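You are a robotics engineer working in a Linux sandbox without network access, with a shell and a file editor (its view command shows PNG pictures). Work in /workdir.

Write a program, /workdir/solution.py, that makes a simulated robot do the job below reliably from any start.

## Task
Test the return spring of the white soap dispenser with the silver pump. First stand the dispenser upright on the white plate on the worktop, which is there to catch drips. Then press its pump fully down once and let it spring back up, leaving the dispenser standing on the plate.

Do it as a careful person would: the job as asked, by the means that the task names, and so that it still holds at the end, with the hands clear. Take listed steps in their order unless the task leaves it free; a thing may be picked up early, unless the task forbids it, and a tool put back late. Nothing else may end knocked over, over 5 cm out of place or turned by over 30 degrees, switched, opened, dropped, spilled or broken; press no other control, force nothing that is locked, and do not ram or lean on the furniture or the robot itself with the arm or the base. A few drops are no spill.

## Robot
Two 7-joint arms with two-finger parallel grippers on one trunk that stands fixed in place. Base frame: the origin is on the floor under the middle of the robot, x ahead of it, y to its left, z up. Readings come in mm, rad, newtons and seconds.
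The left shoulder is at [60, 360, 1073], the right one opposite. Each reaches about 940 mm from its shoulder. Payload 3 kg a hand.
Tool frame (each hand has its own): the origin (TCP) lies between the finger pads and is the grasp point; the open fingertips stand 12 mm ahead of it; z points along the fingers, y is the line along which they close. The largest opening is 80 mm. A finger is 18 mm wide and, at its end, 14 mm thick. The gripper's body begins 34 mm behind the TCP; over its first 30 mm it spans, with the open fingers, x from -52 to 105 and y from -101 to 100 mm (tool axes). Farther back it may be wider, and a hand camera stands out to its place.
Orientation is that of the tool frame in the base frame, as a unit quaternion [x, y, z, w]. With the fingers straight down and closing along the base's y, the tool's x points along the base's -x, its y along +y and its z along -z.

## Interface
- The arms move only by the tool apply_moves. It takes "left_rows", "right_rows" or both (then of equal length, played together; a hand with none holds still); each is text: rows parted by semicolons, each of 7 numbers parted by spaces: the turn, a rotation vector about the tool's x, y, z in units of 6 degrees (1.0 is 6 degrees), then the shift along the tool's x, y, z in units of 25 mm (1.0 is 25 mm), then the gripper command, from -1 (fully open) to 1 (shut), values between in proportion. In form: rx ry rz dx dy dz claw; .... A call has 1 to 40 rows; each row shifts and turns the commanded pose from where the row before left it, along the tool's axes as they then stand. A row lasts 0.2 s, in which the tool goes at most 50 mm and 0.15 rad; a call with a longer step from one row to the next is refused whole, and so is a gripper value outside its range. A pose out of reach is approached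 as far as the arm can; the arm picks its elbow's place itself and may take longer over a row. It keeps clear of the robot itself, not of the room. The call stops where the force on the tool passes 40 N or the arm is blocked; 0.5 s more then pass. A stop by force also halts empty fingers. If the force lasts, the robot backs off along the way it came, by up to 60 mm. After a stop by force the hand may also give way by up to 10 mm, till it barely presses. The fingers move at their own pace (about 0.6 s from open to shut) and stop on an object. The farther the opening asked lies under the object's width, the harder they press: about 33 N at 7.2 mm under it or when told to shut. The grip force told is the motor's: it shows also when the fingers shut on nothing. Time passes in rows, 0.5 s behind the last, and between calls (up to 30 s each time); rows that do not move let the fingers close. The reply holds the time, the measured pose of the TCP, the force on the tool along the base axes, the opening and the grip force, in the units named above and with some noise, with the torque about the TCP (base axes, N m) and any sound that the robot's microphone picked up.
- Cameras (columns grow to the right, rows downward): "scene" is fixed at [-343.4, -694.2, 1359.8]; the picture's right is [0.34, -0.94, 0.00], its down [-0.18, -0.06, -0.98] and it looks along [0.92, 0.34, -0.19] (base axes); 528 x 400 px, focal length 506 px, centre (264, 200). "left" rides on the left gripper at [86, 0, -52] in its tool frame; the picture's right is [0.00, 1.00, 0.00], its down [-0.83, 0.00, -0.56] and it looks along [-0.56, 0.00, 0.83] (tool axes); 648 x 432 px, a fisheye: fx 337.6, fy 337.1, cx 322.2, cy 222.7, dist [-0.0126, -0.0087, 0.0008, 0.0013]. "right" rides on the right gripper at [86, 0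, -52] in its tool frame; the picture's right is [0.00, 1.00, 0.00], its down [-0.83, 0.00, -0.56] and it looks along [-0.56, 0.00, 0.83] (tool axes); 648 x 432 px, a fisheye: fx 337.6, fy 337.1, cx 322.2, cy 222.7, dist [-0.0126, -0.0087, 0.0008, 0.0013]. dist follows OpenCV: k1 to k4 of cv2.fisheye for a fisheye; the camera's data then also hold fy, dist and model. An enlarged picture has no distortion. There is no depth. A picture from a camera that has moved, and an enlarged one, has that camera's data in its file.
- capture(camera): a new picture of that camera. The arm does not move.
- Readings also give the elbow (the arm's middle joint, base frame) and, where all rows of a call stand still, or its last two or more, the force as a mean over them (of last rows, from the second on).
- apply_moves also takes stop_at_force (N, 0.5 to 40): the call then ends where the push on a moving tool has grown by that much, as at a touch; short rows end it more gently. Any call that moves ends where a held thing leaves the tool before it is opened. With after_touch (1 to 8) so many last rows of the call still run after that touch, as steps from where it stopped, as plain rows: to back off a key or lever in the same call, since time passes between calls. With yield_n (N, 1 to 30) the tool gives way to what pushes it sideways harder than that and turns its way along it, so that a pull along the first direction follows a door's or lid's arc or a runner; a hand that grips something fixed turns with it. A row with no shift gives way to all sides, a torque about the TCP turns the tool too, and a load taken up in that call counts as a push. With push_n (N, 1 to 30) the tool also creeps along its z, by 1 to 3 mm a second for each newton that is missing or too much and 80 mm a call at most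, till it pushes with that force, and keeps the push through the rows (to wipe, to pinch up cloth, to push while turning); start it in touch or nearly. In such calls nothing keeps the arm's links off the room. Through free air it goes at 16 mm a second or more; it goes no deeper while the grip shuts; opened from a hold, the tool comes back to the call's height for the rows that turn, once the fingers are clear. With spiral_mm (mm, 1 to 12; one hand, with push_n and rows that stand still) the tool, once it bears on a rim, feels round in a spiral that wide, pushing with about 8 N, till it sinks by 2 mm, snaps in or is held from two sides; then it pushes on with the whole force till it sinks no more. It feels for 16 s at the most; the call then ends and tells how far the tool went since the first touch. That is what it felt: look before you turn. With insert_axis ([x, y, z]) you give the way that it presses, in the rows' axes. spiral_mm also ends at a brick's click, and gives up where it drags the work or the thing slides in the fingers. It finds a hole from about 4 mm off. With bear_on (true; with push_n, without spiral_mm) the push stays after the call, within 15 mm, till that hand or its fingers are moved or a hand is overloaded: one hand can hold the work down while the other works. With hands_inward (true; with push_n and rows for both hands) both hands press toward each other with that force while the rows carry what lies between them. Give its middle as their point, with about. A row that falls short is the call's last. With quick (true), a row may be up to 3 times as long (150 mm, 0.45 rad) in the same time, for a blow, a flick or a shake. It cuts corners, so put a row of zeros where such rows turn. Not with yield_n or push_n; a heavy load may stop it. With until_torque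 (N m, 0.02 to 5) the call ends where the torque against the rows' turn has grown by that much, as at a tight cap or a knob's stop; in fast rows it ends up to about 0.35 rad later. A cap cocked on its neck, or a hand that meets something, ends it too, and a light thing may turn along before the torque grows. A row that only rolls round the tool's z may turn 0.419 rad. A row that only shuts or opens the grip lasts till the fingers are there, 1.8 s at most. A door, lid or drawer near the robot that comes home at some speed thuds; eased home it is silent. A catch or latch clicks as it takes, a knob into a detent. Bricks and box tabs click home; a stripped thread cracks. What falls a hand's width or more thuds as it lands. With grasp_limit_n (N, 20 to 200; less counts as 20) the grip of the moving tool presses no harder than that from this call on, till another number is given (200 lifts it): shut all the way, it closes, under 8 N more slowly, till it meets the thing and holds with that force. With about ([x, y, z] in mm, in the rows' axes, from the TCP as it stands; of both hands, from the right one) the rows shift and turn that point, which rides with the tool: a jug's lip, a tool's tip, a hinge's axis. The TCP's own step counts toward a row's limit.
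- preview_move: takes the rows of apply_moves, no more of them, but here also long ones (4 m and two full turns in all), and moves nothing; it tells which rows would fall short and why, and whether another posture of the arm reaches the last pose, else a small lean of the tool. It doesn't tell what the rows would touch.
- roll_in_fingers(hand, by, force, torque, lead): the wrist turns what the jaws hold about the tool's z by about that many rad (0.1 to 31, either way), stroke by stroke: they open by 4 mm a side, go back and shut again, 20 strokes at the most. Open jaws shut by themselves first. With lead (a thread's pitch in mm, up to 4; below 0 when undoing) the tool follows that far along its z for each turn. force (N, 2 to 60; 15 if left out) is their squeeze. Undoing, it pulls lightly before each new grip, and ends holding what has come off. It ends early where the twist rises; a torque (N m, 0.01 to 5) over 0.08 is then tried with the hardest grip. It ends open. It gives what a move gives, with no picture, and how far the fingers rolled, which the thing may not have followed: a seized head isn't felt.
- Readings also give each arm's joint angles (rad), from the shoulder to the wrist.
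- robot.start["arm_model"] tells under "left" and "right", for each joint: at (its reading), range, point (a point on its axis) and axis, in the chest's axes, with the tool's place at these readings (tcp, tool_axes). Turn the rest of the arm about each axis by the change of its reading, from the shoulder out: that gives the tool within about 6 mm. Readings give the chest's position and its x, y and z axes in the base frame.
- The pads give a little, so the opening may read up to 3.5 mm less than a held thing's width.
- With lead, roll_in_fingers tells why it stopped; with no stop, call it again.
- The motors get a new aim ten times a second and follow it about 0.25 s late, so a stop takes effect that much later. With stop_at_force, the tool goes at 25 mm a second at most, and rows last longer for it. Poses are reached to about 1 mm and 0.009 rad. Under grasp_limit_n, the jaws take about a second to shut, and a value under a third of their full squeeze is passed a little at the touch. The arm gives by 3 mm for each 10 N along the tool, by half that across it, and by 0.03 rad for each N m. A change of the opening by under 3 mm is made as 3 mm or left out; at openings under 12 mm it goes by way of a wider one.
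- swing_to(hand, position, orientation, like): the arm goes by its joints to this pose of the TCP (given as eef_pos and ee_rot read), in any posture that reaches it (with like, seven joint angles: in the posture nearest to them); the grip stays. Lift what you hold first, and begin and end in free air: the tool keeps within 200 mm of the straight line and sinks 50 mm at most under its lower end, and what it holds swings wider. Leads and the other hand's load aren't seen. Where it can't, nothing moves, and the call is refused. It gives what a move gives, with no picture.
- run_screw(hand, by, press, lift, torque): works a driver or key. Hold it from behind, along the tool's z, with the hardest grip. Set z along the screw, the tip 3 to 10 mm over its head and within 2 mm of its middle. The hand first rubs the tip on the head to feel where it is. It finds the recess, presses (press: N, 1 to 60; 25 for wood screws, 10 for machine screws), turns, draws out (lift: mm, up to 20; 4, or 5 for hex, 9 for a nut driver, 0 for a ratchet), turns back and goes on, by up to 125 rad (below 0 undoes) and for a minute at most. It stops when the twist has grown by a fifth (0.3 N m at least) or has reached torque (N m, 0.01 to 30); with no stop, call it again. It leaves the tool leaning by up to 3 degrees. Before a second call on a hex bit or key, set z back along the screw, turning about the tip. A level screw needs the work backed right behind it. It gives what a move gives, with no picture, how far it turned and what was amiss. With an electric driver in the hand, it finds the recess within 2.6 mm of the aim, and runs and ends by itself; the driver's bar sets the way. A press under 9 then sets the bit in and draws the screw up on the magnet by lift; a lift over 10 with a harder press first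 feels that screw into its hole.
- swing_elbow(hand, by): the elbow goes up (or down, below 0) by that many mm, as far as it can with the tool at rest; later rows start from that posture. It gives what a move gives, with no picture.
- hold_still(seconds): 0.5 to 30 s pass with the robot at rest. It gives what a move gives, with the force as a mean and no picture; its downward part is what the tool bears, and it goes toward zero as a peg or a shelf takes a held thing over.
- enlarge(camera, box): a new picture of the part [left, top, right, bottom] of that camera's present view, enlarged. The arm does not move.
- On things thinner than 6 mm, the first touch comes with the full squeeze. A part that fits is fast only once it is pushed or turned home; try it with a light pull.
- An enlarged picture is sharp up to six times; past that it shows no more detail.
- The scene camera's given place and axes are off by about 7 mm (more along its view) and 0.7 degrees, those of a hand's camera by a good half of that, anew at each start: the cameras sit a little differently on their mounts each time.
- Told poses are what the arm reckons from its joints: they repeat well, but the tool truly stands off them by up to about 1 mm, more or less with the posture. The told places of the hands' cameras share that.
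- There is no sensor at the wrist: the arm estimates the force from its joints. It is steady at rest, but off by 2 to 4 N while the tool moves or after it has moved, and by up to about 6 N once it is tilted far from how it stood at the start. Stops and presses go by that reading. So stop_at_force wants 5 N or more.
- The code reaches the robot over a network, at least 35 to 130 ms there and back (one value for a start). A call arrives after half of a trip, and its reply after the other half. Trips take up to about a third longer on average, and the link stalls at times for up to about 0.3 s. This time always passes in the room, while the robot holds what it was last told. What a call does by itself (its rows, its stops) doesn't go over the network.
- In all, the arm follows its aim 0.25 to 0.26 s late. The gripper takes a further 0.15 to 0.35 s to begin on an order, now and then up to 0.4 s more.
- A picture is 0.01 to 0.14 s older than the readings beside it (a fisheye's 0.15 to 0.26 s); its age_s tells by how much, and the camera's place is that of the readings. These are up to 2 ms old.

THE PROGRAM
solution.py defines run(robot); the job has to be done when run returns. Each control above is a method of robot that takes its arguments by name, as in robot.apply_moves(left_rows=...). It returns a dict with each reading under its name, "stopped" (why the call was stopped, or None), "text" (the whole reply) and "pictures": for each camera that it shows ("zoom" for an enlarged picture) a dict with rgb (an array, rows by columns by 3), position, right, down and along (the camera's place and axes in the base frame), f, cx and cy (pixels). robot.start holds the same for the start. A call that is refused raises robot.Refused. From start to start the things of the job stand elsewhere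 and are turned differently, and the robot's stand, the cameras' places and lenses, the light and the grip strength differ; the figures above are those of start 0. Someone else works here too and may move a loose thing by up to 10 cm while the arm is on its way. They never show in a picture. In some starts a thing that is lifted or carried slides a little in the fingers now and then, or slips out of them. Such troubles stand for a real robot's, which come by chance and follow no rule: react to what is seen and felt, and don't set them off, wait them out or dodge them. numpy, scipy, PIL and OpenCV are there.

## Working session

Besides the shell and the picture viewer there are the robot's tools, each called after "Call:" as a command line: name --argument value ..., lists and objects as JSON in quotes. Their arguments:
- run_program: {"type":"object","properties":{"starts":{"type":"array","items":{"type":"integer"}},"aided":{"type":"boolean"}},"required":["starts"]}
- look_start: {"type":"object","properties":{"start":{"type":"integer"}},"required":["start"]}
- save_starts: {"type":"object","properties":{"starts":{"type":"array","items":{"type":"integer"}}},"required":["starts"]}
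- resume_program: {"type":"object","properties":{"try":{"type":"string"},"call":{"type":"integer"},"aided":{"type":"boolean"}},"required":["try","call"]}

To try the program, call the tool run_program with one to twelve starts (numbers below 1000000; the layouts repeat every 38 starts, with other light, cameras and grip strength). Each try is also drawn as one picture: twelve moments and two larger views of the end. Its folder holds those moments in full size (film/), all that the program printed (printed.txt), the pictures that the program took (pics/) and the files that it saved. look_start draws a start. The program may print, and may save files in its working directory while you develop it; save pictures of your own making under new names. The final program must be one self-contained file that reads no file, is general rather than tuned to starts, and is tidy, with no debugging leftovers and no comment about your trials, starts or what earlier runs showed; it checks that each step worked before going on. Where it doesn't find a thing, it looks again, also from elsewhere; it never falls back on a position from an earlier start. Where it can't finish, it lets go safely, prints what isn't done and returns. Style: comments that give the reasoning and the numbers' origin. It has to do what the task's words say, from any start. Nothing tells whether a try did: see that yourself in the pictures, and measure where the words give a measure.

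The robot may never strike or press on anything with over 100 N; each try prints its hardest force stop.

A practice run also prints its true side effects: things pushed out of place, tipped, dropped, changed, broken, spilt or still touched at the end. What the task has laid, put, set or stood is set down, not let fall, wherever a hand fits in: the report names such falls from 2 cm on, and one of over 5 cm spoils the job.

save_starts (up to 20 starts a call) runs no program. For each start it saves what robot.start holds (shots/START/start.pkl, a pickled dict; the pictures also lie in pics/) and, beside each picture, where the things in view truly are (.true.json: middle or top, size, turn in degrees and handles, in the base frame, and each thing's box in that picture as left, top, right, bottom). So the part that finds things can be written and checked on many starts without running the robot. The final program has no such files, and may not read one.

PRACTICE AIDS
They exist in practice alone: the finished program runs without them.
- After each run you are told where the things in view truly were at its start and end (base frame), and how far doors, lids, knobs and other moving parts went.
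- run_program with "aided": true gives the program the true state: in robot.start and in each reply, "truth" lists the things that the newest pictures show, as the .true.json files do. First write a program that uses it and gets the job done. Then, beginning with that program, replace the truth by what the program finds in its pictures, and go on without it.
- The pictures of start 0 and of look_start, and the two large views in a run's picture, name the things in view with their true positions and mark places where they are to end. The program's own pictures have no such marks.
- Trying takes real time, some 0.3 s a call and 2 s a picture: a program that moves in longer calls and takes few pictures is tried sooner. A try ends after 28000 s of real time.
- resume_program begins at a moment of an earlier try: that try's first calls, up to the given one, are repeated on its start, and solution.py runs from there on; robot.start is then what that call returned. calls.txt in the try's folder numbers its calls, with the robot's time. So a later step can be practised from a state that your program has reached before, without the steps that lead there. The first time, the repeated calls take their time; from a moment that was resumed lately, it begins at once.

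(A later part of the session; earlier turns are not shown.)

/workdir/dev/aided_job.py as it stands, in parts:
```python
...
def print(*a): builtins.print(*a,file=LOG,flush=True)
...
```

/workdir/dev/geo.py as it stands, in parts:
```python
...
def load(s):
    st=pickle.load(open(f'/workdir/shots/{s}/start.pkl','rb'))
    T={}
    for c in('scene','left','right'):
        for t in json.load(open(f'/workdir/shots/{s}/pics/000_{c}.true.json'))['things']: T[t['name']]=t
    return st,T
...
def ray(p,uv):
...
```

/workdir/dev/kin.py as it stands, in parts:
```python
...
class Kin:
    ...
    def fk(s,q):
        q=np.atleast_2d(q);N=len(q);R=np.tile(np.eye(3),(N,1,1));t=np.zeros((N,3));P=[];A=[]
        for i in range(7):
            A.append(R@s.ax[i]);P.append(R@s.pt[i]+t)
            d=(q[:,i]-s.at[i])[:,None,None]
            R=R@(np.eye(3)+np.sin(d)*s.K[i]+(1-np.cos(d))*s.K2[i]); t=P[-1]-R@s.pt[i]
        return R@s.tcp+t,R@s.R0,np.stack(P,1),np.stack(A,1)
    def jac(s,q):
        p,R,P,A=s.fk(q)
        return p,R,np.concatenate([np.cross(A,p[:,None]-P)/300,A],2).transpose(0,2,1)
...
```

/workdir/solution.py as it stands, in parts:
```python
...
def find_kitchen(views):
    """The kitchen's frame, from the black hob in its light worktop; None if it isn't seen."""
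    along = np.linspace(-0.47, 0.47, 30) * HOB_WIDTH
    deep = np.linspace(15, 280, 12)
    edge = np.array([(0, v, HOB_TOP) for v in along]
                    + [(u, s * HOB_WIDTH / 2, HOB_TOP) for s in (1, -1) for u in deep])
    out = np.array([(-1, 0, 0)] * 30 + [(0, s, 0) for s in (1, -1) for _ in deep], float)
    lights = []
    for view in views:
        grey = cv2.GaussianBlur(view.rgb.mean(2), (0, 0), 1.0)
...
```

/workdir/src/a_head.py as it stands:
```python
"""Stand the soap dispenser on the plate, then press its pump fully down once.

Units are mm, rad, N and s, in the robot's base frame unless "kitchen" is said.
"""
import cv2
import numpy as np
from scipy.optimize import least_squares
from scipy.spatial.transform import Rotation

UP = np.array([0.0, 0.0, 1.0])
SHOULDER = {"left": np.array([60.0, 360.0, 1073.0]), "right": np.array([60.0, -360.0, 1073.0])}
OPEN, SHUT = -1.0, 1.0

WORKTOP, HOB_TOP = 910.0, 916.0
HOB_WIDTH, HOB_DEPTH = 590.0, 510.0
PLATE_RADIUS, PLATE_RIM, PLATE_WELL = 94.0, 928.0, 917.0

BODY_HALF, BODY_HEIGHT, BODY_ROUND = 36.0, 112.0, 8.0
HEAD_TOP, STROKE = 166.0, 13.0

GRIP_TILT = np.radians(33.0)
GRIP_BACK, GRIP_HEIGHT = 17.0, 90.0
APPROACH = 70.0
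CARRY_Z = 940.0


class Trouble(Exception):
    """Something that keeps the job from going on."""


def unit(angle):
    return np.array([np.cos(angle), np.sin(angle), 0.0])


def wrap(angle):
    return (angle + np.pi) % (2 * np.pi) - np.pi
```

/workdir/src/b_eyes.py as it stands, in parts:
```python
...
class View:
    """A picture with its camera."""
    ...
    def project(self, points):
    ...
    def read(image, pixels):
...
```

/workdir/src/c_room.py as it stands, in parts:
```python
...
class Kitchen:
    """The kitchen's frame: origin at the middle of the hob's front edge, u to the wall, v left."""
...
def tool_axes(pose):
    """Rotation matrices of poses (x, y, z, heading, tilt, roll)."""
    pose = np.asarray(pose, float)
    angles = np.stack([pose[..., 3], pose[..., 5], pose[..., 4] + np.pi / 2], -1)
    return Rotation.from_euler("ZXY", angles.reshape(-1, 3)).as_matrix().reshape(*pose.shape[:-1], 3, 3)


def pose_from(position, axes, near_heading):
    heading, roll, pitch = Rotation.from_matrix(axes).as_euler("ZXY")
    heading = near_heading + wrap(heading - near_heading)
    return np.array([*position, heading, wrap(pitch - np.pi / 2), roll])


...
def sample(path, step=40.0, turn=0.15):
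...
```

```bash
cd /workdir; cat > /tmp/fit.py <<'EOF'
import pickle,sys,numpy as np
sys.path.insert(0,'dev')
exec(open('src/a_head.py').read()+open('src/b_eyes.py').read()+open('src/c_room.py').read())
from kin import Kin
from geo import load
st,_=load(0)
KIN={s:Kin(st['arm_model'][s],np.array(st['chest position'])) for s in SHOULDER}
segs=[]
for s in (1,13,22,5,21,9,18,0):
    L=pickle.load(open(f'runs/007_start{s}/log.pkl','rb')); last={}
    for e in L:
        if 'zoom' in e['pictures'] or e['tag'] in('ingrip','opened','hover','pressed','released','final','start','lost'): continue
        side=[k for k in e['pictures']][0]; r=e['read']
        p=pose_from(np.array(r[side+'_eef_pos']),Rotation.from_quat(r[side+'_ee_rot']).as_matrix(),0); q=np.array(r[side+'_joint angles'])
        if side in last and e['tag'] in('pre','shut','carry','out','after','lifted','down'):
            p0,q0=last[side]; p[3]=p0[3]+wrap(p[3]-p0[3]); segs.append((s,e['tag'],side,p0,q0,p,q))
        last[side]=(p,q)
def sim(side,p0,q0,p1,w,lam,step=5):
    k=KIN[side]; q=q0.copy()[None]
    pf,Rf,_,_=k.fk(q); off=pf[0]-p0[:3]
    for P in sample([p0,p1],step,step*.004):
        Rt=tool_axes(P)
        for it in range(3):
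            p,R,J=k.jac(q); J=J[0]
            e=np.r_[(P[:3]+off-p[0])/300,Rotation.from_matrix(Rt@R[0].T).as_rotvec()]
            ww=w.copy()
            for _ in range(2):
                dq=ww*(J.T@np.linalg.solve((J*ww)@J.T+lam*np.eye(6),e))
                bad=(q[0]+dq>k.hi)|(q[0]+dq<k.lo)
                if not bad.any(): break
                ww=np.where(bad,1e-6,ww)
            q=np.clip(q+dq,k.lo,k.hi)
    return q[0]
if __name__=='__main__':
  for s,tag,side,p0,q0,p1,q1 in segs:
    if tag in('lifted','down','shut'): continue
    q=sim(side,p0,q0,p1,np.ones(7),1e-4)
    print(s,tag[:5],side[0],'q6 %.2f'%q1[5],'dq3 real %.2f sim %.2f'%(q1[2]-q0[2],q[2]-q0[2]),'err %.2f'%np.abs(q-q1).max())
EOF
python /tmp/fit.py | column -c 200
```

```text
bash: column: command not found
Exception ignored on flushing sys.stdout:
BrokenPipeError: [Errno 32] Broken pipe
```

```bash
cd /workdir; python /tmp/fit.py | paste - - 
```

```text
1 pre r q6 0.20 dq3 real -0.33 sim -0.33 err 0.00	1 carry r q6 0.17 dq3 real 0.02 sim 0.02 err 0.00
1 carry r q6 0.09 dq3 real 0.04 sim 0.03 err 0.01	1 carry r q6 0.12 dq3 real -0.88 sim -0.86 err 0.17
1 carry r q6 0.12 dq3 real 0.14 sim 0.21 err 0.46	1 carry r q6 -0.04 dq3 real 0.27 sim 0.27 err 0.01
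1 carry r q6 -0.25 dq3 real 0.44 sim 0.43 err 0.08	1 carry r q6 -0.53 dq3 real 0.38 sim 0.40 err 0.03
1 carry r q6 -0.57 dq3 real -0.26 sim -0.14 err 0.17	13 pre r q6 1.42 dq3 real -0.02 sim -0.03 err 0.01
13 pre r q6 1.45 dq3 real 0.02 sim 0.06 err 0.04	13 carry r q6 1.27 dq3 real 0.10 sim 0.08 err 0.02
13 carry r q6 1.22 dq3 real 0.11 sim 0.09 err 0.02	13 carry r q6 1.20 dq3 real 0.05 sim 0.09 err 0.04
13 out r q6 1.29 dq3 real -0.04 sim -0.06 err 0.01	13 after r q6 1.22 dq3 real -0.02 sim -0.04 err 0.01
13 pre l q6 0.93 dq3 real 0.20 sim 0.18 err 0.02	13 carry l q6 0.40 dq3 real -0.04 sim -0.01 err 0.02
13 carry l q6 0.08 dq3 real -0.21 sim -0.22 err 0.01	13 carry l q6 -0.01 dq3 real -1.15 sim -1.15 err 0.03
13 carry l q6 -0.31 dq3 real 0.19 sim 0.09 err 0.40	13 out l q6 -0.39 dq3 real -0.13 sim -0.14 err 0.03
22 pre r q6 0.31 dq3 real -0.05 sim -0.05 err 0.01	22 carry r q6 0.09 dq3 real -0.00 sim 0.00 err 0.01
22 carry r q6 0.04 dq3 real -0.75 sim -0.77 err 0.03	22 carry r q6 -0.11 dq3 real -0.15 sim -0.15 err 0.12
22 carry r q6 -0.36 dq3 real 0.25 sim 0.11 err 0.36	22 out r q6 -0.36 dq3 real -0.14 sim -0.15 err 0.04
5 pre l q6 0.83 dq3 real -0.25 sim -0.27 err 0.02	5 pre l q6 0.67 dq3 real -0.30 sim -0.28 err 0.02
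5 carry l q6 0.77 dq3 real -0.05 sim -0.07 err 0.02	5 carry l q6 0.90 dq3 real -0.04 sim -0.03 err 0.01
5 carry l q6 0.84 dq3 real -1.51 sim -1.49 err 0.03	5 carry l q6 0.76 dq3 real -0.57 sim -0.64 err 0.13
5 carry l q6 0.70 dq3 real -0.08 sim -0.22 err 0.28	5 carry l q6 0.75 dq3 real -0.15 sim -0.15 err 0.01
5 carry l q6 0.78 dq3 real -0.12 sim -0.11 err 0.01	5 carry l q6 0.70 dq3 real -0.06 sim -0.06 err 0.00
5 out l q6 0.91 dq3 real -0.05 sim -0.05 err 0.00	5 after l q6 1.18 dq3 real -0.38 sim -0.46 err 0.10
21 pre r q6 1.89 dq3 real 0.19 sim 0.17 err 0.02	21 carry r q6 1.59 dq3 real -0.02 sim 0.01 err 0.02
21 carry r q6 1.40 dq3 real 0.06 sim 0.05 err 0.01	21 carry r q6 1.20 dq3 real 0.11 sim 0.10 err 0.01
21 carry r q6 0.99 dq3 real 0.13 sim 0.13 err 0.01	21 carry r q6 0.79 dq3 real 0.13 sim 0.12 err 0.01
21 carry r q6 0.58 dq3 real 0.11 sim 0.10 err 0.01	21 carry r q6 0.38 dq3 real 0.03 sim 0.07 err 0.03
21 carry r q6 0.26 dq3 real -0.05 sim -0.07 err 0.02	21 out r q6 0.25 dq3 real 0.07 sim 0.05 err 0.02
21 after r q6 0.88 dq3 real -0.46 sim -0.48 err 0.02	9 pre l q6 -0.04 dq3 real -0.73 sim -0.73 err 0.00
9 pre l q6 -0.16 dq3 real -0.71 sim -0.70 err 0.01	9 carry l q6 -0.14 dq3 real -0.86 sim -0.86 err 0.02
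9 carry l q6 -0.04 dq3 real -0.45 sim -0.44 err 0.12	9 carry l q6 0.11 dq3 real -0.27 sim -0.27 err 0.02
9 carry l q6 0.30 dq3 real -0.21 sim -0.20 err 0.02	9 carry l q6 0.45 dq3 real -0.14 sim -0.15 err 0.03
9 carry l q6 0.56 dq3 real -0.10 sim -0.09 err 0.01	9 carry l q6 0.63 dq3 real -0.08 sim -0.07 err 0.01
9 out l q6 0.85 dq3 real -0.07 sim -0.07 err 0.00	9 after l q6 1.16 dq3 real -0.44 sim -0.48 err 0.05
18 pre r q6 1.35 dq3 real -0.11 sim -0.10 err 0.01	18 carry r q6 1.22 dq3 real 0.05 sim 0.06 err 0.01
18 carry r q6 1.21 dq3 real 0.06 sim 0.07 err 0.01	18 carry r q6 1.22 dq3 real 0.11 sim 0.07 err 0.04
18 carry r q6 1.20 dq3 real 0.07 sim 0.08 err 0.01	18 carry r q6 1.19 dq3 real 0.07 sim 0.08 err 0.01
18 carry r q6 1.17 dq3 real 0.05 sim 0.06 err 0.01	18 out r q6 1.26 dq3 real 0.03 sim 0.04 err 0.00
18 after r q6 1.34 dq3 real 0.15 sim 0.16 err 0.01	18 pre l q6 -0.09 dq3 real 0.87 sim 0.89 err 0.02
18 carry l q6 -0.07 dq3 real -0.42 sim 0.70 err 1.25	18 carry l q6 -0.03 dq3 real -0.80 sim -0.72 err 0.30
18 carry l q6 -0.09 dq3 real -0.27 sim -0.26 err 0.29	18 out l q6 -0.07 dq3 real -0.23 sim -0.23 err 0.10
18 after l q6 0.89 dq3 real -0.52 sim 0.97 err 2.29	0 pre r q6 1.08 dq3 real -0.16 sim -0.15 err 0.01
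```

```bash
cd /workdir; ls runs/006_start1; (cat runs/006_start1/log.txt 2>/dev/null || cat runs/006_start1/printed.txt) | cut -c1-220 | head -30; diff <(sed -n '/^def job/,$p' runs/006_start1/solution.py) <(sed -n '/^def job/,$p' runs/007_start1/solution.py) | cut -c1-200 | head -50; grep -E "^GRIP|^CARRY" runs/006_start1/solution.py
```

```text
calls.txt
film
film.png
log.pkl
pics
printed.txt
solution.py
1 survey 3.6 l [444.7, 360.0, 1249.4] F [1.6, 0.2, 0.6] gap 80.0 0.1 el [-26, 411, 1384] | D [665.0, -604.0, 974.0] -9.0 0 P [537.0, 362.0, 919.0] pump -0.0  
2 survey 5.4 r [457.5, -537.9, 1250.6] F [1.0, 1.4, -0.2] gap 80.0 0.0 el [17, -360, 1397] | D [665.0, -604.0, 974.0] -9.0 0 P [537.0, 362.0, 919.0] pump -0.0  
7 park 8.0 l [325.6, 407.2, 1269.7] F [-0.7, 0.8, -0.6] gap 80.0 0.0 el [-128, 421, 1333] | D [665.0, -604.0, 974.0] -9.0 0 P [537.0, 362.0, 919.0] pump -0.0  
PLAN right [ 665. -604.  910.] -9 -> [537. 362. 920.] 30 cost 0.26
9 to_standoff 10.4 r [582.3, -591.3, 1125.3] F [-0.5, 0.0, -0.4] gap 80.0 0.1 el [79, -385, 1398] | D [665.0, -604.0, 974.0] -9.0 0 P [537.0, 362.0, 919.0] pump -0.0  
12 to_pre 13.0 r [589.6, -592.5, 1038.1] F [-1.3, -0.5, 0.5] gap 80.0 0.0 el [137, -389, 1389] | D [665.0, -604.0, 974.0] -9.0 0 P [537.0, 362.0, 919.0] pump -0.0  
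14 in 17.2 r [647.9, -601.9, 1000.2] F [-0.6, 0.1, 0.4] gap 80.0 0.0 el [214, -363, 1361] | D [665.0, -604.0, 974.0] -9.0 0 P [537.0, 362.0, 919.0] pump -0.0  
16 shut 19.6 r [647.8, -601.7, 1000.2] F [0.3, -0.2, 0.3] gap 72.0 24.2 el [214, -363, 1361] | D [665.0, -604.0, 974.0] -9.0 0 P [537.0, 362.0, 919.0] pump -0.0  
17 shut 20.7 r [647.7, -601.7, 1000.2] F [-1.4, 0.5, 0.6] gap 72.0 24.1 el [214, -363, 1361] | D [665.0, -604.0, 974.0] -9.0 0 P [537.0, 362.0, 919.0] pump -0.0  
19 lift 23.4 r [648.4, -601.0, 1031.1] F [0.1, -1.0, 1.6] gap 72.0 24.2 el [197, -368, 1369] | D [665.0, -603.0, 974.0] -8.0 0 P [537.0, 362.0, 919.0] pump -0.0  
20 lift 24.6 r [648.3, -601.0, 1031.1] F [0.2, -1.6, 1.9] gap 72.0 23.9 el [197, -368, 1369] | D [665.0, -603.0, 974.0] -8.0 0 P [537.0, 362.0, 919.0] pump -0.0  
22 carry 26.8 r [635.5, -505.5, 1030.9] F [-0.2, -4.4, 5.3] gap 72.0 24.2 el [164, -363, 1382] | D [652.0, -506.0, 974.0] -4.0 0 P [537.0, 362.0, 919.0] pump -0.0  
24 carry 29.0 r [622.7, -409.3, 1027.7] F [0.4, -0.3, -0.1] gap 0.0 19.1 el [145, -362, 1388] | D [639.0, -430.0, 952.0] 18.0 86 P [537.0, 362.0, 919.0] pump -0.0 stopped in row 6 (right hand): the held thing left the to
STOP stopped in row 6 (right hand): the held thing left the tool; the commanded pose is now the measured one
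taken
26 carry 30.3 r [622.8, -409.5, 1027.9] F [0.3, 0.0, 0.1] gap 0.0 18.0 el [145, -363, 1388] | D [639.0, -430.0, 952.0] 18.0 86 P [537.0, 362.0, 919.0] pump -0.0  
29 lost 33.2 r [622.8, -409.5, 1027.9] F [0.5, -0.3, 0.3] gap 79.8 0.0 el [145, -363, 1388] | D [639.0, -430.0, 952.0] 18.0 86 P [537.0, 362.0, 919.0] pump -0.0  
30 lost 35.0 r [563.5, -408.7, 1065.6] F [0.0, -0.2, -1.1] gap 79.8 0.1 el [73, -368, 1399] | D [639.0, -429.0, 952.0] 20.0 86 P [537.0, 362.0, 919.0] pump -0.0  
32 lost_back 38.9 r [564.6, -407.5, 1166.6] F [-0.8, -0.5, -1.7] gap 79.8 0.1 el [54, -189, 1351] | D [639.0, -429.0, 952.0] 20.0 86 P [537.0, 362.0, 919.0] pump -0.0  
6c6
<     def P(): return np.array([*robot.T['side plate']['centre'][:2],920.])
---
>     def P(): return np.array([*robot.T['side plate']['centre'][:2],917.])
20c20
<     for leg in range(6):
---
>     for leg in range(7):
36a37
>         def slid(): return h.pose[2]-GRIP_HEIGHT-D()[0][2]
37a39
>         if slid()>8: why='slid'
41a44
>             if slid()>8: why=why or 'slid'
43c46,49
<             print('STOP',why); print(link.readings['text']); h.force(); look(h,'lost'); link.call('capture',camera='scene'); h.set_claw(OPEN); p=h.pose; h.go(backed(p,70)); look(h,'lost_back'); q=ba
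---
>             print('STOP',why); h.force(); look(h,'lost')
>             if why=='slid':
>                 p=h.pose; p[2]-=40; h.go(p,step=3,stop_at_force=7)
>             h.set_claw(OPEN); p=h.pose; h.go(backed(p,70)); look(h,'lost_back'); q=backed(p,70); q[2]+=100; q[4]=1.1; h.go(q); look(h,'lost_up')
63,65c69,72
<     for i in range(22):
<         r=h.send(['0 0 0 %.4f %.4f %.4f 1'%tuple(down)]+h.still(3))
<         if r['stopped'] or h.read('contact_force')[2]-f0[2]>34: break
---
>     zs=[]
>     for i in range(25):
>         r=h.send(['0 0 0 %.4f %.4f %.4f 1'%tuple(down)]+h.still(2)); zs.append(h.pose[2])
>         if r['stopped'] or h.read('contact_force')[2]-f0[2]>34 or (i>3 and zs[-3]-zs[-1]<.4): break
67c74
<     robot.tag='release'; must(h.go(hover,step=5)); look(h,'released'); must(h.go(lk)); h.set_claw(OPEN); look(h,'final',foot+[0,0,110])
---
>     robot.tag='release'; h.send(['0 0 0 %.4f %.4f %.4f 1'%tuple(-down)]*(i+1)+h.still(2)); look(h,'released'); must(h.go(lk)); h.set_claw(OPEN); look(h,'final',foot+[0,0,110])
GRIP_TILT = np.radians(33.0)
GRIP_BACK, GRIP_HEIGHT = 17.0, 90.0
CARRY_Z = 940.0
```

```bash
cd /workdir; cat > dev/sheet.py <<'EOF'
import pickle,sys,numpy as np,cv2
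def sheet(ims,cols,path,w=486):
    ims=[cv2.resize(i,(w,int(w*2/3)) if i.shape[1]>i.shape[0]*1.2 else (int(w*2/3),int(w*2/3)),interpolation=cv2.INTER_AREA) for i in ims]
    ims=[np.pad(i,((0,2),(0,w+2-i.shape[1]),(0,0))) for i in ims]
    while len(ims)%cols: ims.append(0*ims[0])
    cv2.imwrite(path,np.vstack([np.hstack(ims[i:i+cols]) for i in range(0,len(ims),cols)])[:,:,::-1])
if __name__=='__main__':
    L=pickle.load(open(f'runs/{sys.argv[1]}/log.pkl','rb')); tags=sys.argv[2].split(','); ims=[]; seen=set()
    for e in L:
        for c,p in e['pictures'].items():
            if e['tag'] in tags and c!='zoom' and (e['tag'],c) not in seen:
                seen.add((e['tag'],c)); im=np.ascontiguousarray(p['rgb']).copy(); cv2.putText(im,e['tag'],(5,25),0,.8,(255,0,0),2); ims.append(im)
    sheet(ims,3,'/tmp/s.png',540)
EOF
python dev/sheet.py 007_start21 survey_plate,survey_disp,standoff,pre,ingrip,lifted,down,after,prepress
```

```text
(no output)
```

View /tmp/s.png

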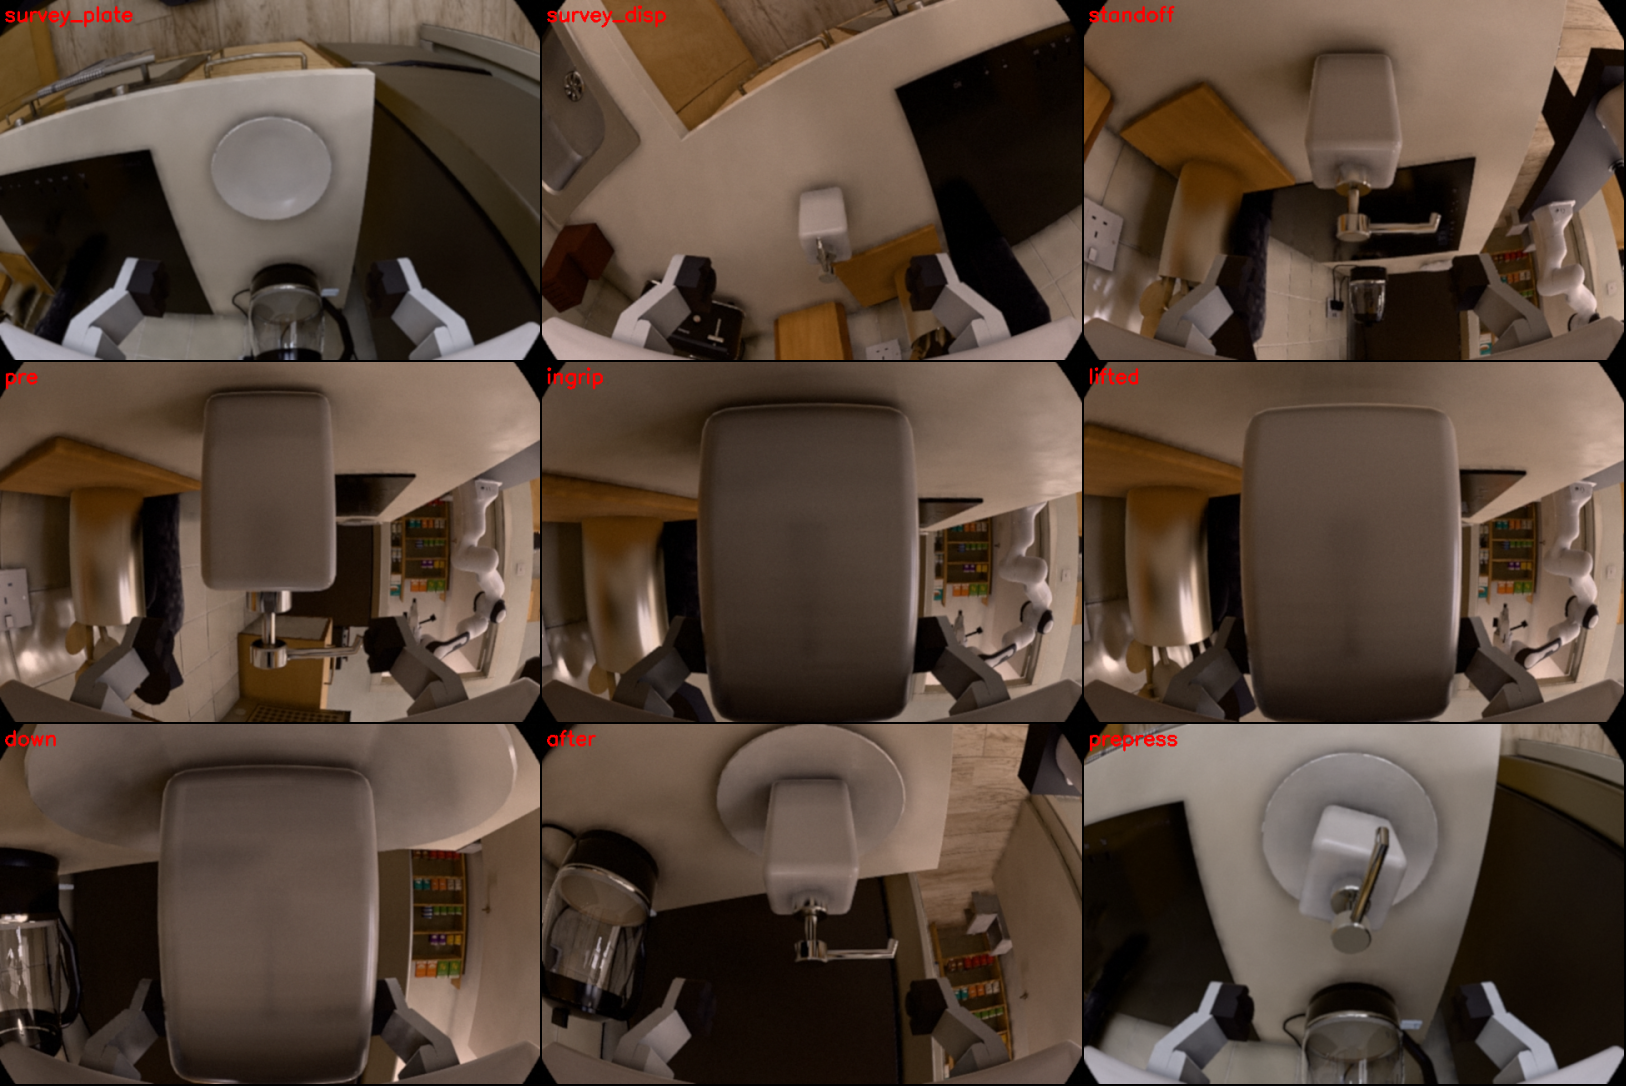

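```bash
cd /workdir; cat > /tmp/f.py <<'EOF'
import sys; sys.path.insert(0,'dev')
from geo import *
rows=[]
for s,c in ((0,'left'),(3,'right'),(8,'left'),(21,'right')):
    st,_=load(s); im=st['pictures'][c]['rgb']
    rows.append(np.hstack([cv2.resize(im[285:432,x:x+170],None,fx=2.4,fy=2.4,interpolation=cv2.INTER_CUBIC) for x in (70,405)]))
cv2.imwrite('/tmp/s.png',np.vstack([np.hstack(rows[:2]),np.hstack(rows[2:])])[:,:,::-1])
st,_=load(0); p=st['pictures']['left']; print({k:v for k,v in p.items() if k!='rgb'})
EOF
python /tmp/f.py
```

```text
{'position': array([ 398.8,  -24.4, 1326.5]), 'right': array([ 1.0e-04,  1.0e+00, -1.4e-03]), 'down': array([8.264e-01, 6.000e-04, 5.632e-01]), 'along': array([ 0.5632, -0.0012, -0.8264]), 'f': 337.6, 'cx': 322.2, 'cy': 222.7, 'fy': 337.1, 'dist': array([-0.0126, -0.0087,  0.0008,  0.0013]), 'model': 'fisheye', 'age_s': 0.214}
```

View /tmp/s.png

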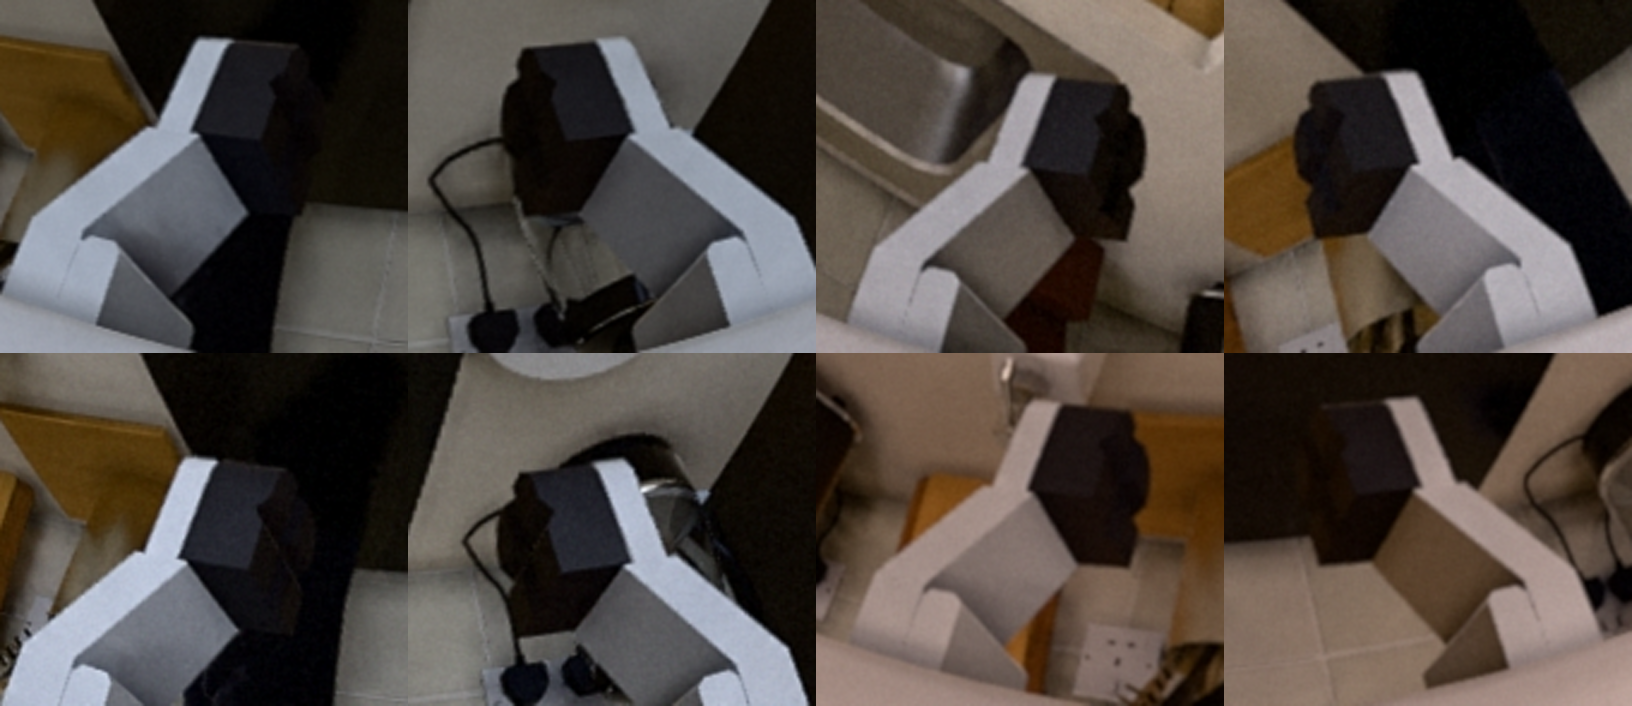

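```bash
cd /workdir; cat > /tmp/f.py <<'EOF'
import sys; sys.path.insert(0,'dev')
from geo import *
exec(open('src/a_head.py').read()+open('src/b_eyes.py').read())
from scipy.optimize import minimize
st,_=load(0); p=st['pictures']['left']; R=Rotation.from_quat(st['left_ee_rot']).as_matrix(); t=np.array(st['left_eef_pos'])
c=(p['position']-t)@R; print(c)
for uv,x in (((166.7,302.1),9),((151.3,340.4),9),((173.8,373.3),-9),((483.3,302.1),9),((498.8,340.4),9),((477.1,374.2),-9)):
    d=ray(p,np.array(uv))@R; print((c+d*(x-c[0])/d[0]).round(1))
def model(y,z0,z1):
    s=np.linspace(.1,.9,12)[:,None]; P=[];N=[]
    for g in(1,-1):
        P+= [np.array([9,g*y,z0])+s*[0,0,z1-z0], np.array([9,g*y,z0])+s*[-18,0,0]]
        N+= [np.tile([0,g,0],(12,1)),np.tile([0,0,-1],(12,1))]
    return np.vstack(P),np.vstack(N)
def fit(st,side,P,N):
    v=View(st['pictures'][side]); R=Rotation.from_quat(st[side+'_ee_rot']).as_matrix(); t=np.array(st[side+'_eef_pos'])
    g=np.log(cv2.GaussianBlur(v.rgb.mean(2),(0,0),.8)+10)
    def sc(sh,d):
        X=t+(P[None]-sh[:,None])@R.T
        return (v.read(g,v.project(X+d*N@R.T))-v.read(g,v.project(X-d*N@R.T))).clip(-1,1).mean(1)
    b=np.zeros(3)
    for span,n,d in((9,13,1.2),(1.5,7,.5),(.5,7,.3)):
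        G=b+np.stack(np.meshgrid(*[np.linspace(-span,span,n)]*3),-1).reshape(-1,3); s=sc(G,d); b=G[s.argmax()]
    return b,s.max(),sc(b[None],1.2)[0]
P,N=model(50,-8,11)
out=[]
for s in range(28):
    st,_=load(s)
    for side in('left','right'): b,q,q2=fit(st,side,P,N); out.append([*b,q,q2])
out=np.array(out); print(out.mean(0).round(2),out.std(0).round(2),out.min(0).round(2),out.max(0).round(2)); print(out[:8].round(2))
EOF
python /tmp/f.py
```

```text
[ 85.59663021  -0.80336979 -51.76979326]
[  9.  -51.   15.4]
[  9.  -50.9  -0.4]
[ -9.  -49.6  -0.7]
[ 9.  51.5 15.2]
[ 9.  51.2 -0.8]
[-9.  50.3 -1.5]
[ 0.91  0.08 -4.25  0.67  0.91] [3.62 2.86 3.2  0.08 0.04] [ -7.83  -5.67 -11.     0.44   0.61] [8.83 9.17 3.67 0.82 0.96]
[[-2.17  0.   -7.33  0.69  0.92]
 [ 5.33 -1.83 -6.    0.77  0.91]
 [ 1.83  3.83 -5.5   0.67  0.92]
 [ 3.83  4.33 -2.33  0.66  0.92]
 [-4.67  3.83  3.67  0.68  0.9 ]
 [ 4.17 -4.33 -4.    0.75  0.92]
 [ 8.67 -0.83 -8.5   0.65  0.89]
 [ 4.17  0.83 -8.    0.61  0.9 ]]
```

```bash
cd /workdir; cp -r src src_old; cat > src/b_eyes.py <<'EOF'


# ---------------------------------------------------------------- pictures

class View:
    """A picture with its camera. `shift` is the mount's error, in the camera's own axes."""

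    def __init__(self, picture, shift=(0.0, 0.0, 0.0)):
        self.rgb = np.asarray(picture["rgb"], np.float32)
        self.axes = np.array([picture["right"], picture["down"], picture["along"]], float)
        self.position = np.asarray(picture["position"], float) + np.asarray(shift) @ self.axes
        self.focal = np.array([picture["f"], picture.get("fy", picture["f"])], float)
        self.centre = np.array([picture["cx"], picture["cy"]], float)
        self.dist = picture["dist"] if picture.get("model") == "fisheye" else None
        self.size = np.array(self.rgb.shape[1::-1])
        # In logarithms a contrast is the same in any light; the 10 calms the grain of dark parts.
        self.log = np.log(cv2.GaussianBlur(self.rgb, (0, 0), 1.0) + 10)
        self.grey = self.log.mean(2)

    def project(self, points):
        p = (np.asarray(points, float) - self.position) @ self.axes.T
        if self.dist is None:
            return p[..., :2] / np.maximum(p[..., 2:], 1e-3) * self.focal + self.centre
        r = np.hypot(p[..., 0], p[..., 1]) + 1e-9
        angle = np.arctan2(r, p[..., 2])
        bent = angle * np.polyval([*self.dist[::-1], 1.0], angle ** 2)
        return p[..., :2] * (bent / r)[..., None] * self.focal + self.centre

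    def read(self, image, points):
        """The image's values where these points show; NaN for those out of view."""
        pixels = self.project(points)
        values = np.stack([map_coordinates(layer, [pixels[..., 1], pixels[..., 0]], order=1)
                           for layer in np.atleast_3d(image).transpose(2, 0, 1)], -1)
        seen = np.all((pixels > 2) & (pixels < self.size - 3), axis=-1)
        if self.dist is not None:  # the fisheye's corners are black from 1 rad on
            seen &= np.linalg.norm((pixels - self.centre) / self.focal, axis=-1) < 1.0
        values[~seen] = np.nan
        return values if image.ndim == 3 else values[..., 0]

    @cached_property
    def edges(self):
        """The gradient's square (xx, xy, yy), scaled so that a faint edge counts like a hard one."""
        gx, gy = (cv2.Scharr(self.log, -1, *order) for order in ((1, 0), (0, 1)))
        square = np.stack([(gx * gx).sum(2), (gx * gy).sum(2), (gy * gy).sum(2)], -1)
        power = square[..., 0] + square[..., 2]
        grain = GRAIN * np.percentile(power, 30)
        return square / (cv2.dilate(power, np.ones((7, 7))) + grain)[..., None]

    def edge_score(self, points, tangents, blur=0.0):
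        """How well edges run along an outline: the mean over its points, from -1 to 1."""
        edges = cv2.GaussianBlur(self.edges, (0, 0), blur) if blur else self.edges
        xx, xy, yy = np.moveaxis(self.read(edges, points), -1, 0)
        tx, ty = np.moveaxis(self.project(points + tangents) - self.project(points), -1, 0)
        across = ((xx - yy) * (ty * ty - tx * tx) - 4 * xy * tx * ty) / (tx * tx + ty * ty + 1e-9)
        return np.nan_to_num(across).mean(-1)


GRAIN = 10


def place(points, guesses):
    """A model's points, for each guess (x, y, z, heading, pitch, roll) of its place."""
    guesses = np.atleast_2d(guesses)
    turns = Rotation.from_euler("ZYX", guesses[:, 3:]).as_matrix()
    return guesses[:, None, :3] + points @ turns.transpose(0, 2, 1)


def grid(spans, counts):
    """Offsets spread evenly over +-spans."""
    lines = [np.linspace(-s, s, n) if s else [0.0] for s, n in zip(spans, np.broadcast_to(counts, len(spans)))]
    return np.stack(np.meshgrid(*lines), -1).reshape(-1, len(spans))


def mount_shift(picture):
    """How far a hand's camera sits off its told place, from where the open fingers show."""
    view = View({**picture, "position": CAMERA_PLACE, **CAMERA_AXES})
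    share = np.linspace(0.1, 0.9, 12)[:, None]
    border, to_white = [], []
    for side in (1, -1):
        corner = np.array([9, 50 * side, -3.7])
        border += [corner + share * (0, 0, 15), corner + share * (-18, 0, 0)]
        to_white += [(0, side, 0)] * 12 + [(0, 0, -1)] * 12
    border, to_white = np.vstack(border), np.array(to_white)
    best = np.zeros(3)
    for span, count, reach in ((10, 15, 1.2), (1.5, 7, 0.5), (0.5, 7, 0.3)):
        shifts = best + grid((span,) * 3, count)
        points = border - shifts[:, None]
        step = view.read(view.grey, points + reach * to_white) - view.read(view.grey, points - reach * to_white)
        best = shifts[np.argmax(np.nan_to_num(step).clip(-1, 1).mean(1))]
    return view.axes @ best


def find_kitchen(views):
    """The kitchen's frame, from the black hob in its light worktop; None if it isn't seen."""
    along = np.linspace(-0.47, 0.47, 30) * HOB_WIDTH
    deep = np.linspace(15, 280, 12)
    edge = np.array([(0, v, HOB_TOP) for v in along]
                    + [(u, s * HOB_WIDTH / 2, HOB_TOP) for s in (1, -1) for u in deep])
    out = np.array([(-1, 0, 0)] * 30 + [(0, s, 0) for s in (1, -1) for _ in deep], float)
    lights = [np.clip(np.exp(v.grey - np.percentile(v.grey, 85)), 0.27, 0.63) / 0.36 for v in views]

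    def contrast(guesses, reach):
        outer, inner = place(edge + reach * out, guesses), place(edge - reach * out, guesses)
        return np.mean([np.nan_to_num(view.read(light, outer) - view.read(light, inner)).mean(1)
                        for view, light in zip(views, lights)], 0)

    best = np.array([600.0, 0, 0, 0, 0, 0])
    for x, y, turn, counts, reach in ((350, 600, 1.2, (15, 25, 1, 21, 1, 1), 40), (50, 50, 0.12, 7, 15),
                                      (16, 16, 0.04, 9, 4), (4, 4, 0.01, 5, 2)):
        guesses = best + grid((x, y, 0, turn, 0, 0), counts)
        best = guesses[np.argmax(contrast(guesses, reach))]
    return Kitchen(best[:2], best[3]) if contrast(best, 12)[0] > 0.5 else None


def body_rods():
    """The body's twelve rounded edges: ends, radius, and the two faces that each lies between."""
    core = np.diag([BODY_HALF, BODY_HALF, BODY_HEIGHT / 2]) - BODY_ROUND * np.eye(3)
    for along, a, b in (core, np.roll(core, 1, 0), np.roll(core, 2, 0)):
        for faces in product((a, -a), (b, -b)):
            middle = BODY_HEIGHT / 2 * UP + sum(faces)
            yield middle - along, middle + along, BODY_ROUND, faces


BODY = list(body_rods())
NECK = [((0, 0, 114), (0, 0, 127), 14, ()), ((0, 0, 130), (0, 0, 150), 4, ()), ((0, 0, 153), (0, 0, 165), 12, ())]
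SPOUT = [((16, 0, 159), (58, 0, 159), 3.5, ())]


def outline(rods, guess, view):
    """Points and tangents, in the model's own frame, where the lines of sight graze its rods."""
    eye = Rotation.from_euler("ZYX", guess[3:]).inv().apply(view.position - guess[:3])
    points, tangents = [], []
    for start, end, radius, faces in rods:
        length = np.linalg.norm(np.subtract(end, start))
        along = np.subtract(end, start) / length
        across = np.cross(along, eye - start)
        distance = np.linalg.norm(across)
        cos = min(radius / distance, 1.0)
        for side in (1, -1):
            normal = (cos * np.cross(across, along) + side * np.sqrt(1 - cos ** 2) * across) / distance
            if all(normal @ face >= 0 for face in faces):
                count = int(length / 4)
                points += list(np.linspace(start, end, count) + radius * normal)
                tangents += [along] * count
    return np.array(points), np.array(tangents)


def outline_score(view, rods, guesses, blur=0.0):
    """Edge scores for guesses that lie close enough together to share one outline."""
    guesses = np.atleast_2d(guesses)
    points, tangents = outline(rods, guesses.mean(0), view)
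    placed = place(points, guesses)
    return view.edge_score(placed, place(points + tangents, guesses) - placed, blur)


def fit_standing(view, guess, reach, turns):
    """The place of the upright dispenser within `reach` of a guess, and its edge score."""
    pixel = np.linalg.norm(guess[:3] + BODY_HEIGHT / 2 * UP - view.position) / view.focal[0]
    found = []
    for turn in turns:
        guesses = guess + (0, 0, 0, turn, 0, 0) + grid((reach, reach, 0, 0, 0, 0), int(reach / 1.5) + 1)
        scores = outline_score(view, BODY + NECK, guesses, 1.5 / pixel)
        found.append((scores.max(), guesses[scores.argmax()]))
    best = max(found, key=lambda f: f[0])[1]
    for shift, turn, blur in ((3, 0.09, 0.7 / pixel), (1, 0.03, 0)):
        guesses = best + grid((shift, shift, 0, turn, 0, 0), 7)
        scores = outline_score(view, BODY + NECK, guesses, blur)
        best = guesses[scores.argmax()]
    return best, scores.max()


def spout_scores(view, guess):
    """Edge scores of the spout for the four faces that it may stand over."""
    return np.array([outline_score(view, SPOUT, guess + (0, 0, 0, quarter * np.pi / 2, 0, 0)
                                   + grid((1.5, 1.5, 0, 0, 0, 0), 3)).max() for quarter in range(4)])
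EOF
python - <<'EOF'
s=open('/workdir/src/a_head.py').read()
s=s.replace("import cv2\n","from functools import cached_property\nfrom itertools import product\n\nimport cv2\n").replace("from scipy.optimize import least_squares\n","from scipy.ndimage import map_coordinates\n")
s=s.replace("OPEN, SHUT = -1.0, 1.0\n","OPEN, SHUT = -1.0, 1.0\nCAMERA_PLACE = (86.0, 0.0, -52.0)\nCAMERA_AXES = {\"right\": (0, 1, 0), \"down\": (-0.8264, 0, -0.5632), \"along\": (-0.5632, 0, 0.8264)}\n")
open('/workdir/src/a_head.py','w').write(s)
EOF
cat > dev/data.py <<'EOF'
import pickle,glob,sys,time
for f in('a_head','b_eyes','c_room'): exec(open(f'/workdir/src/{f}.py').read())
np.set_printoptions(suppress=True,linewidth=200,precision=2)
def entries(pattern,tags,zoom=False):
    for d in sorted(glob.glob('/workdir/runs/'+pattern)):
        try: L=pickle.load(open(d+'/log.pkl','rb'))
        except Exception: continue
        sh={s:mount_shift(L[0]['pictures'][s]) for s in SHOULDER}; side=None
        K=find_kitchen([View(L[0]['pictures'][s],sh[s]) for s in SHOULDER])
        for e in L[1:]:
            c=list(e['pictures'])[0]
            if c in SHOULDER: side=c; base=e['pictures'][c]
            if c=='scene' or (tags and e['tag'] not in tags) or (c=='zoom')!=zoom: continue
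            v=View(e['pictures'][c]); v.position=v.position+sh[side]@View(base).axes
            t=e['truth'].get('soap dispenser'); p=e['truth'].get('side plate')
            e.update(name=d.split('/')[-1],side=side,view=v,K=K,D=np.array([*t['centre'][:2],t['centre'][2]-64,np.radians(t['yaw']-90),0,0]),tilt=t['tilt'],P=np.array(p['centre'][:2]) if p else None)
            yield e
def draw(v,pts,col=(255,0,0),im=None,k=2):
    if im is None: im=cv2.resize(np.clip(v.rgb*150/np.percentile(v.rgb,85),0,255).astype(np.uint8),None,fx=k,fy=k,interpolation=cv2.INTER_CUBIC)
    for x,y in (v.project(pts).reshape(-1,2)+.5)*k-.5: cv2.circle(im,(int(round(x)),int(round(y))),1,col,-1)
    return im
EOF
cat > /tmp/t.py <<'EOF'
exec(open('/workdir/dev/data.py').read())
rng=np.random.default_rng(0)
for zoom in(False,True):
  res={}
  for e in entries('00[67]*',('survey_disp','standoff','pre','after','prepress','out'),zoom):
    if e['tilt']>2: continue
    g=e['D']+np.r_[rng.uniform(-8,8,2),0,rng.uniform(-1,1),0,0]; t=time.time()
    b,s=fit_standing(e['view'],g,12,np.radians(np.arange(0,90,9)))
    h=np.arctan2(*e['view'].axes[0][1::-1])-np.pi/2; d=(b-e['D'])[:3]; dy=(b[3]-e['D'][3]+np.pi/4)%(np.pi/2)-np.pi/4
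    b[3]=e['D'][3]+dy; sp=spout_scores(e['view'],b)
    res.setdefault(e['tag'],[]).append([d@unit(h),d@unit(h+np.pi/2),np.degrees(dy),s,sp[0],sp[0]-sp[1:].max(),time.time()-t])
  for k,r in res.items(): r=np.array(r); print(zoom,k,len(r),'mean',r.mean(0),'min',r.min(0),'max',r.max(0))
EOF
python /tmp/t.py
```

```text
False survey_disp 10 mean [-3.08 -1.47 -0.55  0.49  0.41  0.35  0.12] min [-6.05 -3.82 -1.9   0.43  0.13  0.01  0.11] max [-1.04  0.56  0.38  0.6   0.75  0.69  0.12]
False standoff 15 mean [-0.98 -0.81 -0.69  0.47  0.32  0.03  0.12] min [ -4.7   -4.24 -10.83   0.3   -0.06  -0.4    0.12] max [11.31  1.65  6.62  0.71  0.63  0.4   0.14]
False pre 15 mean [ 3.66 -0.18  0.54  0.42  0.26  0.09  0.13] min [-2.85 -5.49 -9.64  0.33  0.05 -0.07  0.12] max [ 9.37  5.23 14.32  0.54  0.47  0.32  0.15]
False out 9 mean [4.53 0.08 2.7  0.42 0.35 0.16 0.13] min [ -0.92  -2.64 -10.73   0.32   0.11  -0.12   0.12] max [ 9.3   2.84 12.67  0.52  0.6   0.43  0.14]
False after 7 mean [-2.24 -0.31 -0.2   0.49  0.37  0.1   0.12] min [-5.06 -2.76 -1.08  0.36  0.14 -0.13  0.12] max [3.02 1.78 0.96 0.65 0.77 0.24 0.13]
False prepress 5 mean [-1.78  0.09 -0.03  0.48  0.38  0.24  0.13] min [-3.71 -0.54 -1.17  0.45  0.31  0.08  0.12] max [1.08 1.33 1.03 0.51 0.45 0.34 0.14]
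True survey_disp 10 mean [-2.68 -0.48 -0.04  0.48  0.37  0.29  0.15] min [-6.15 -3.57 -2.58  0.35  0.16  0.06  0.13] max [-0.17  3.91  3.35  0.61  0.53  0.49  0.17]
True standoff 15 mean [ 0.2  -0.32  0.6   0.47  0.38  0.1   0.14] min [-7.28 -2.32 -2.54  0.31  0.01 -0.41  0.12] max [12.23  1.54  6.27  0.7   0.64  0.39  0.15]
True after 7 mean [-1.41  0.06  0.18  0.51  0.32  0.05  0.14] min [-2.88 -2.53 -0.51  0.35  0.08 -0.22  0.13] max [3.45 1.9  1.21 0.68 0.64 0.3  0.17]
True prepress 5 mean [-2.11  0.21  0.25  0.49  0.4   0.25  0.14] min [-6.21 -1.43 -0.63  0.41  0.31  0.09  0.13] max [1.23 1.57 0.81 0.53 0.48 0.41 0.15]
```

```bash
cd /workdir; cat > /tmp/t.py <<'EOF'
exec(open('/workdir/dev/data.py').read())
ims=[]
for e in entries('007_start[2519]*',('standoff','pre')):
    if e['name'] not in('007_start21','007_start5','007_start18'): continue
    v=e['view']; P,T=outline(BODY+NECK+SPOUT,e['D'],v); X=place(P,e['D'])[0]
    im=draw(v,X); c=(v.project(X).mean(0)*2).astype(int)
    ims.append(np.pad(im,((400,400),(400,400),(0,0)))[c[1]+400-350:c[1]+400+390,c[0]+400-200:c[0]+400+200])
ims=ims[:2]+ims[4:10]
cv2.imwrite('/tmp/s.png',np.vstack([np.hstack(ims[:4]),np.hstack(ims[4:8])])[:,:,::-1])
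EOF
python /tmp/t.py
```

```text
(no output)
```

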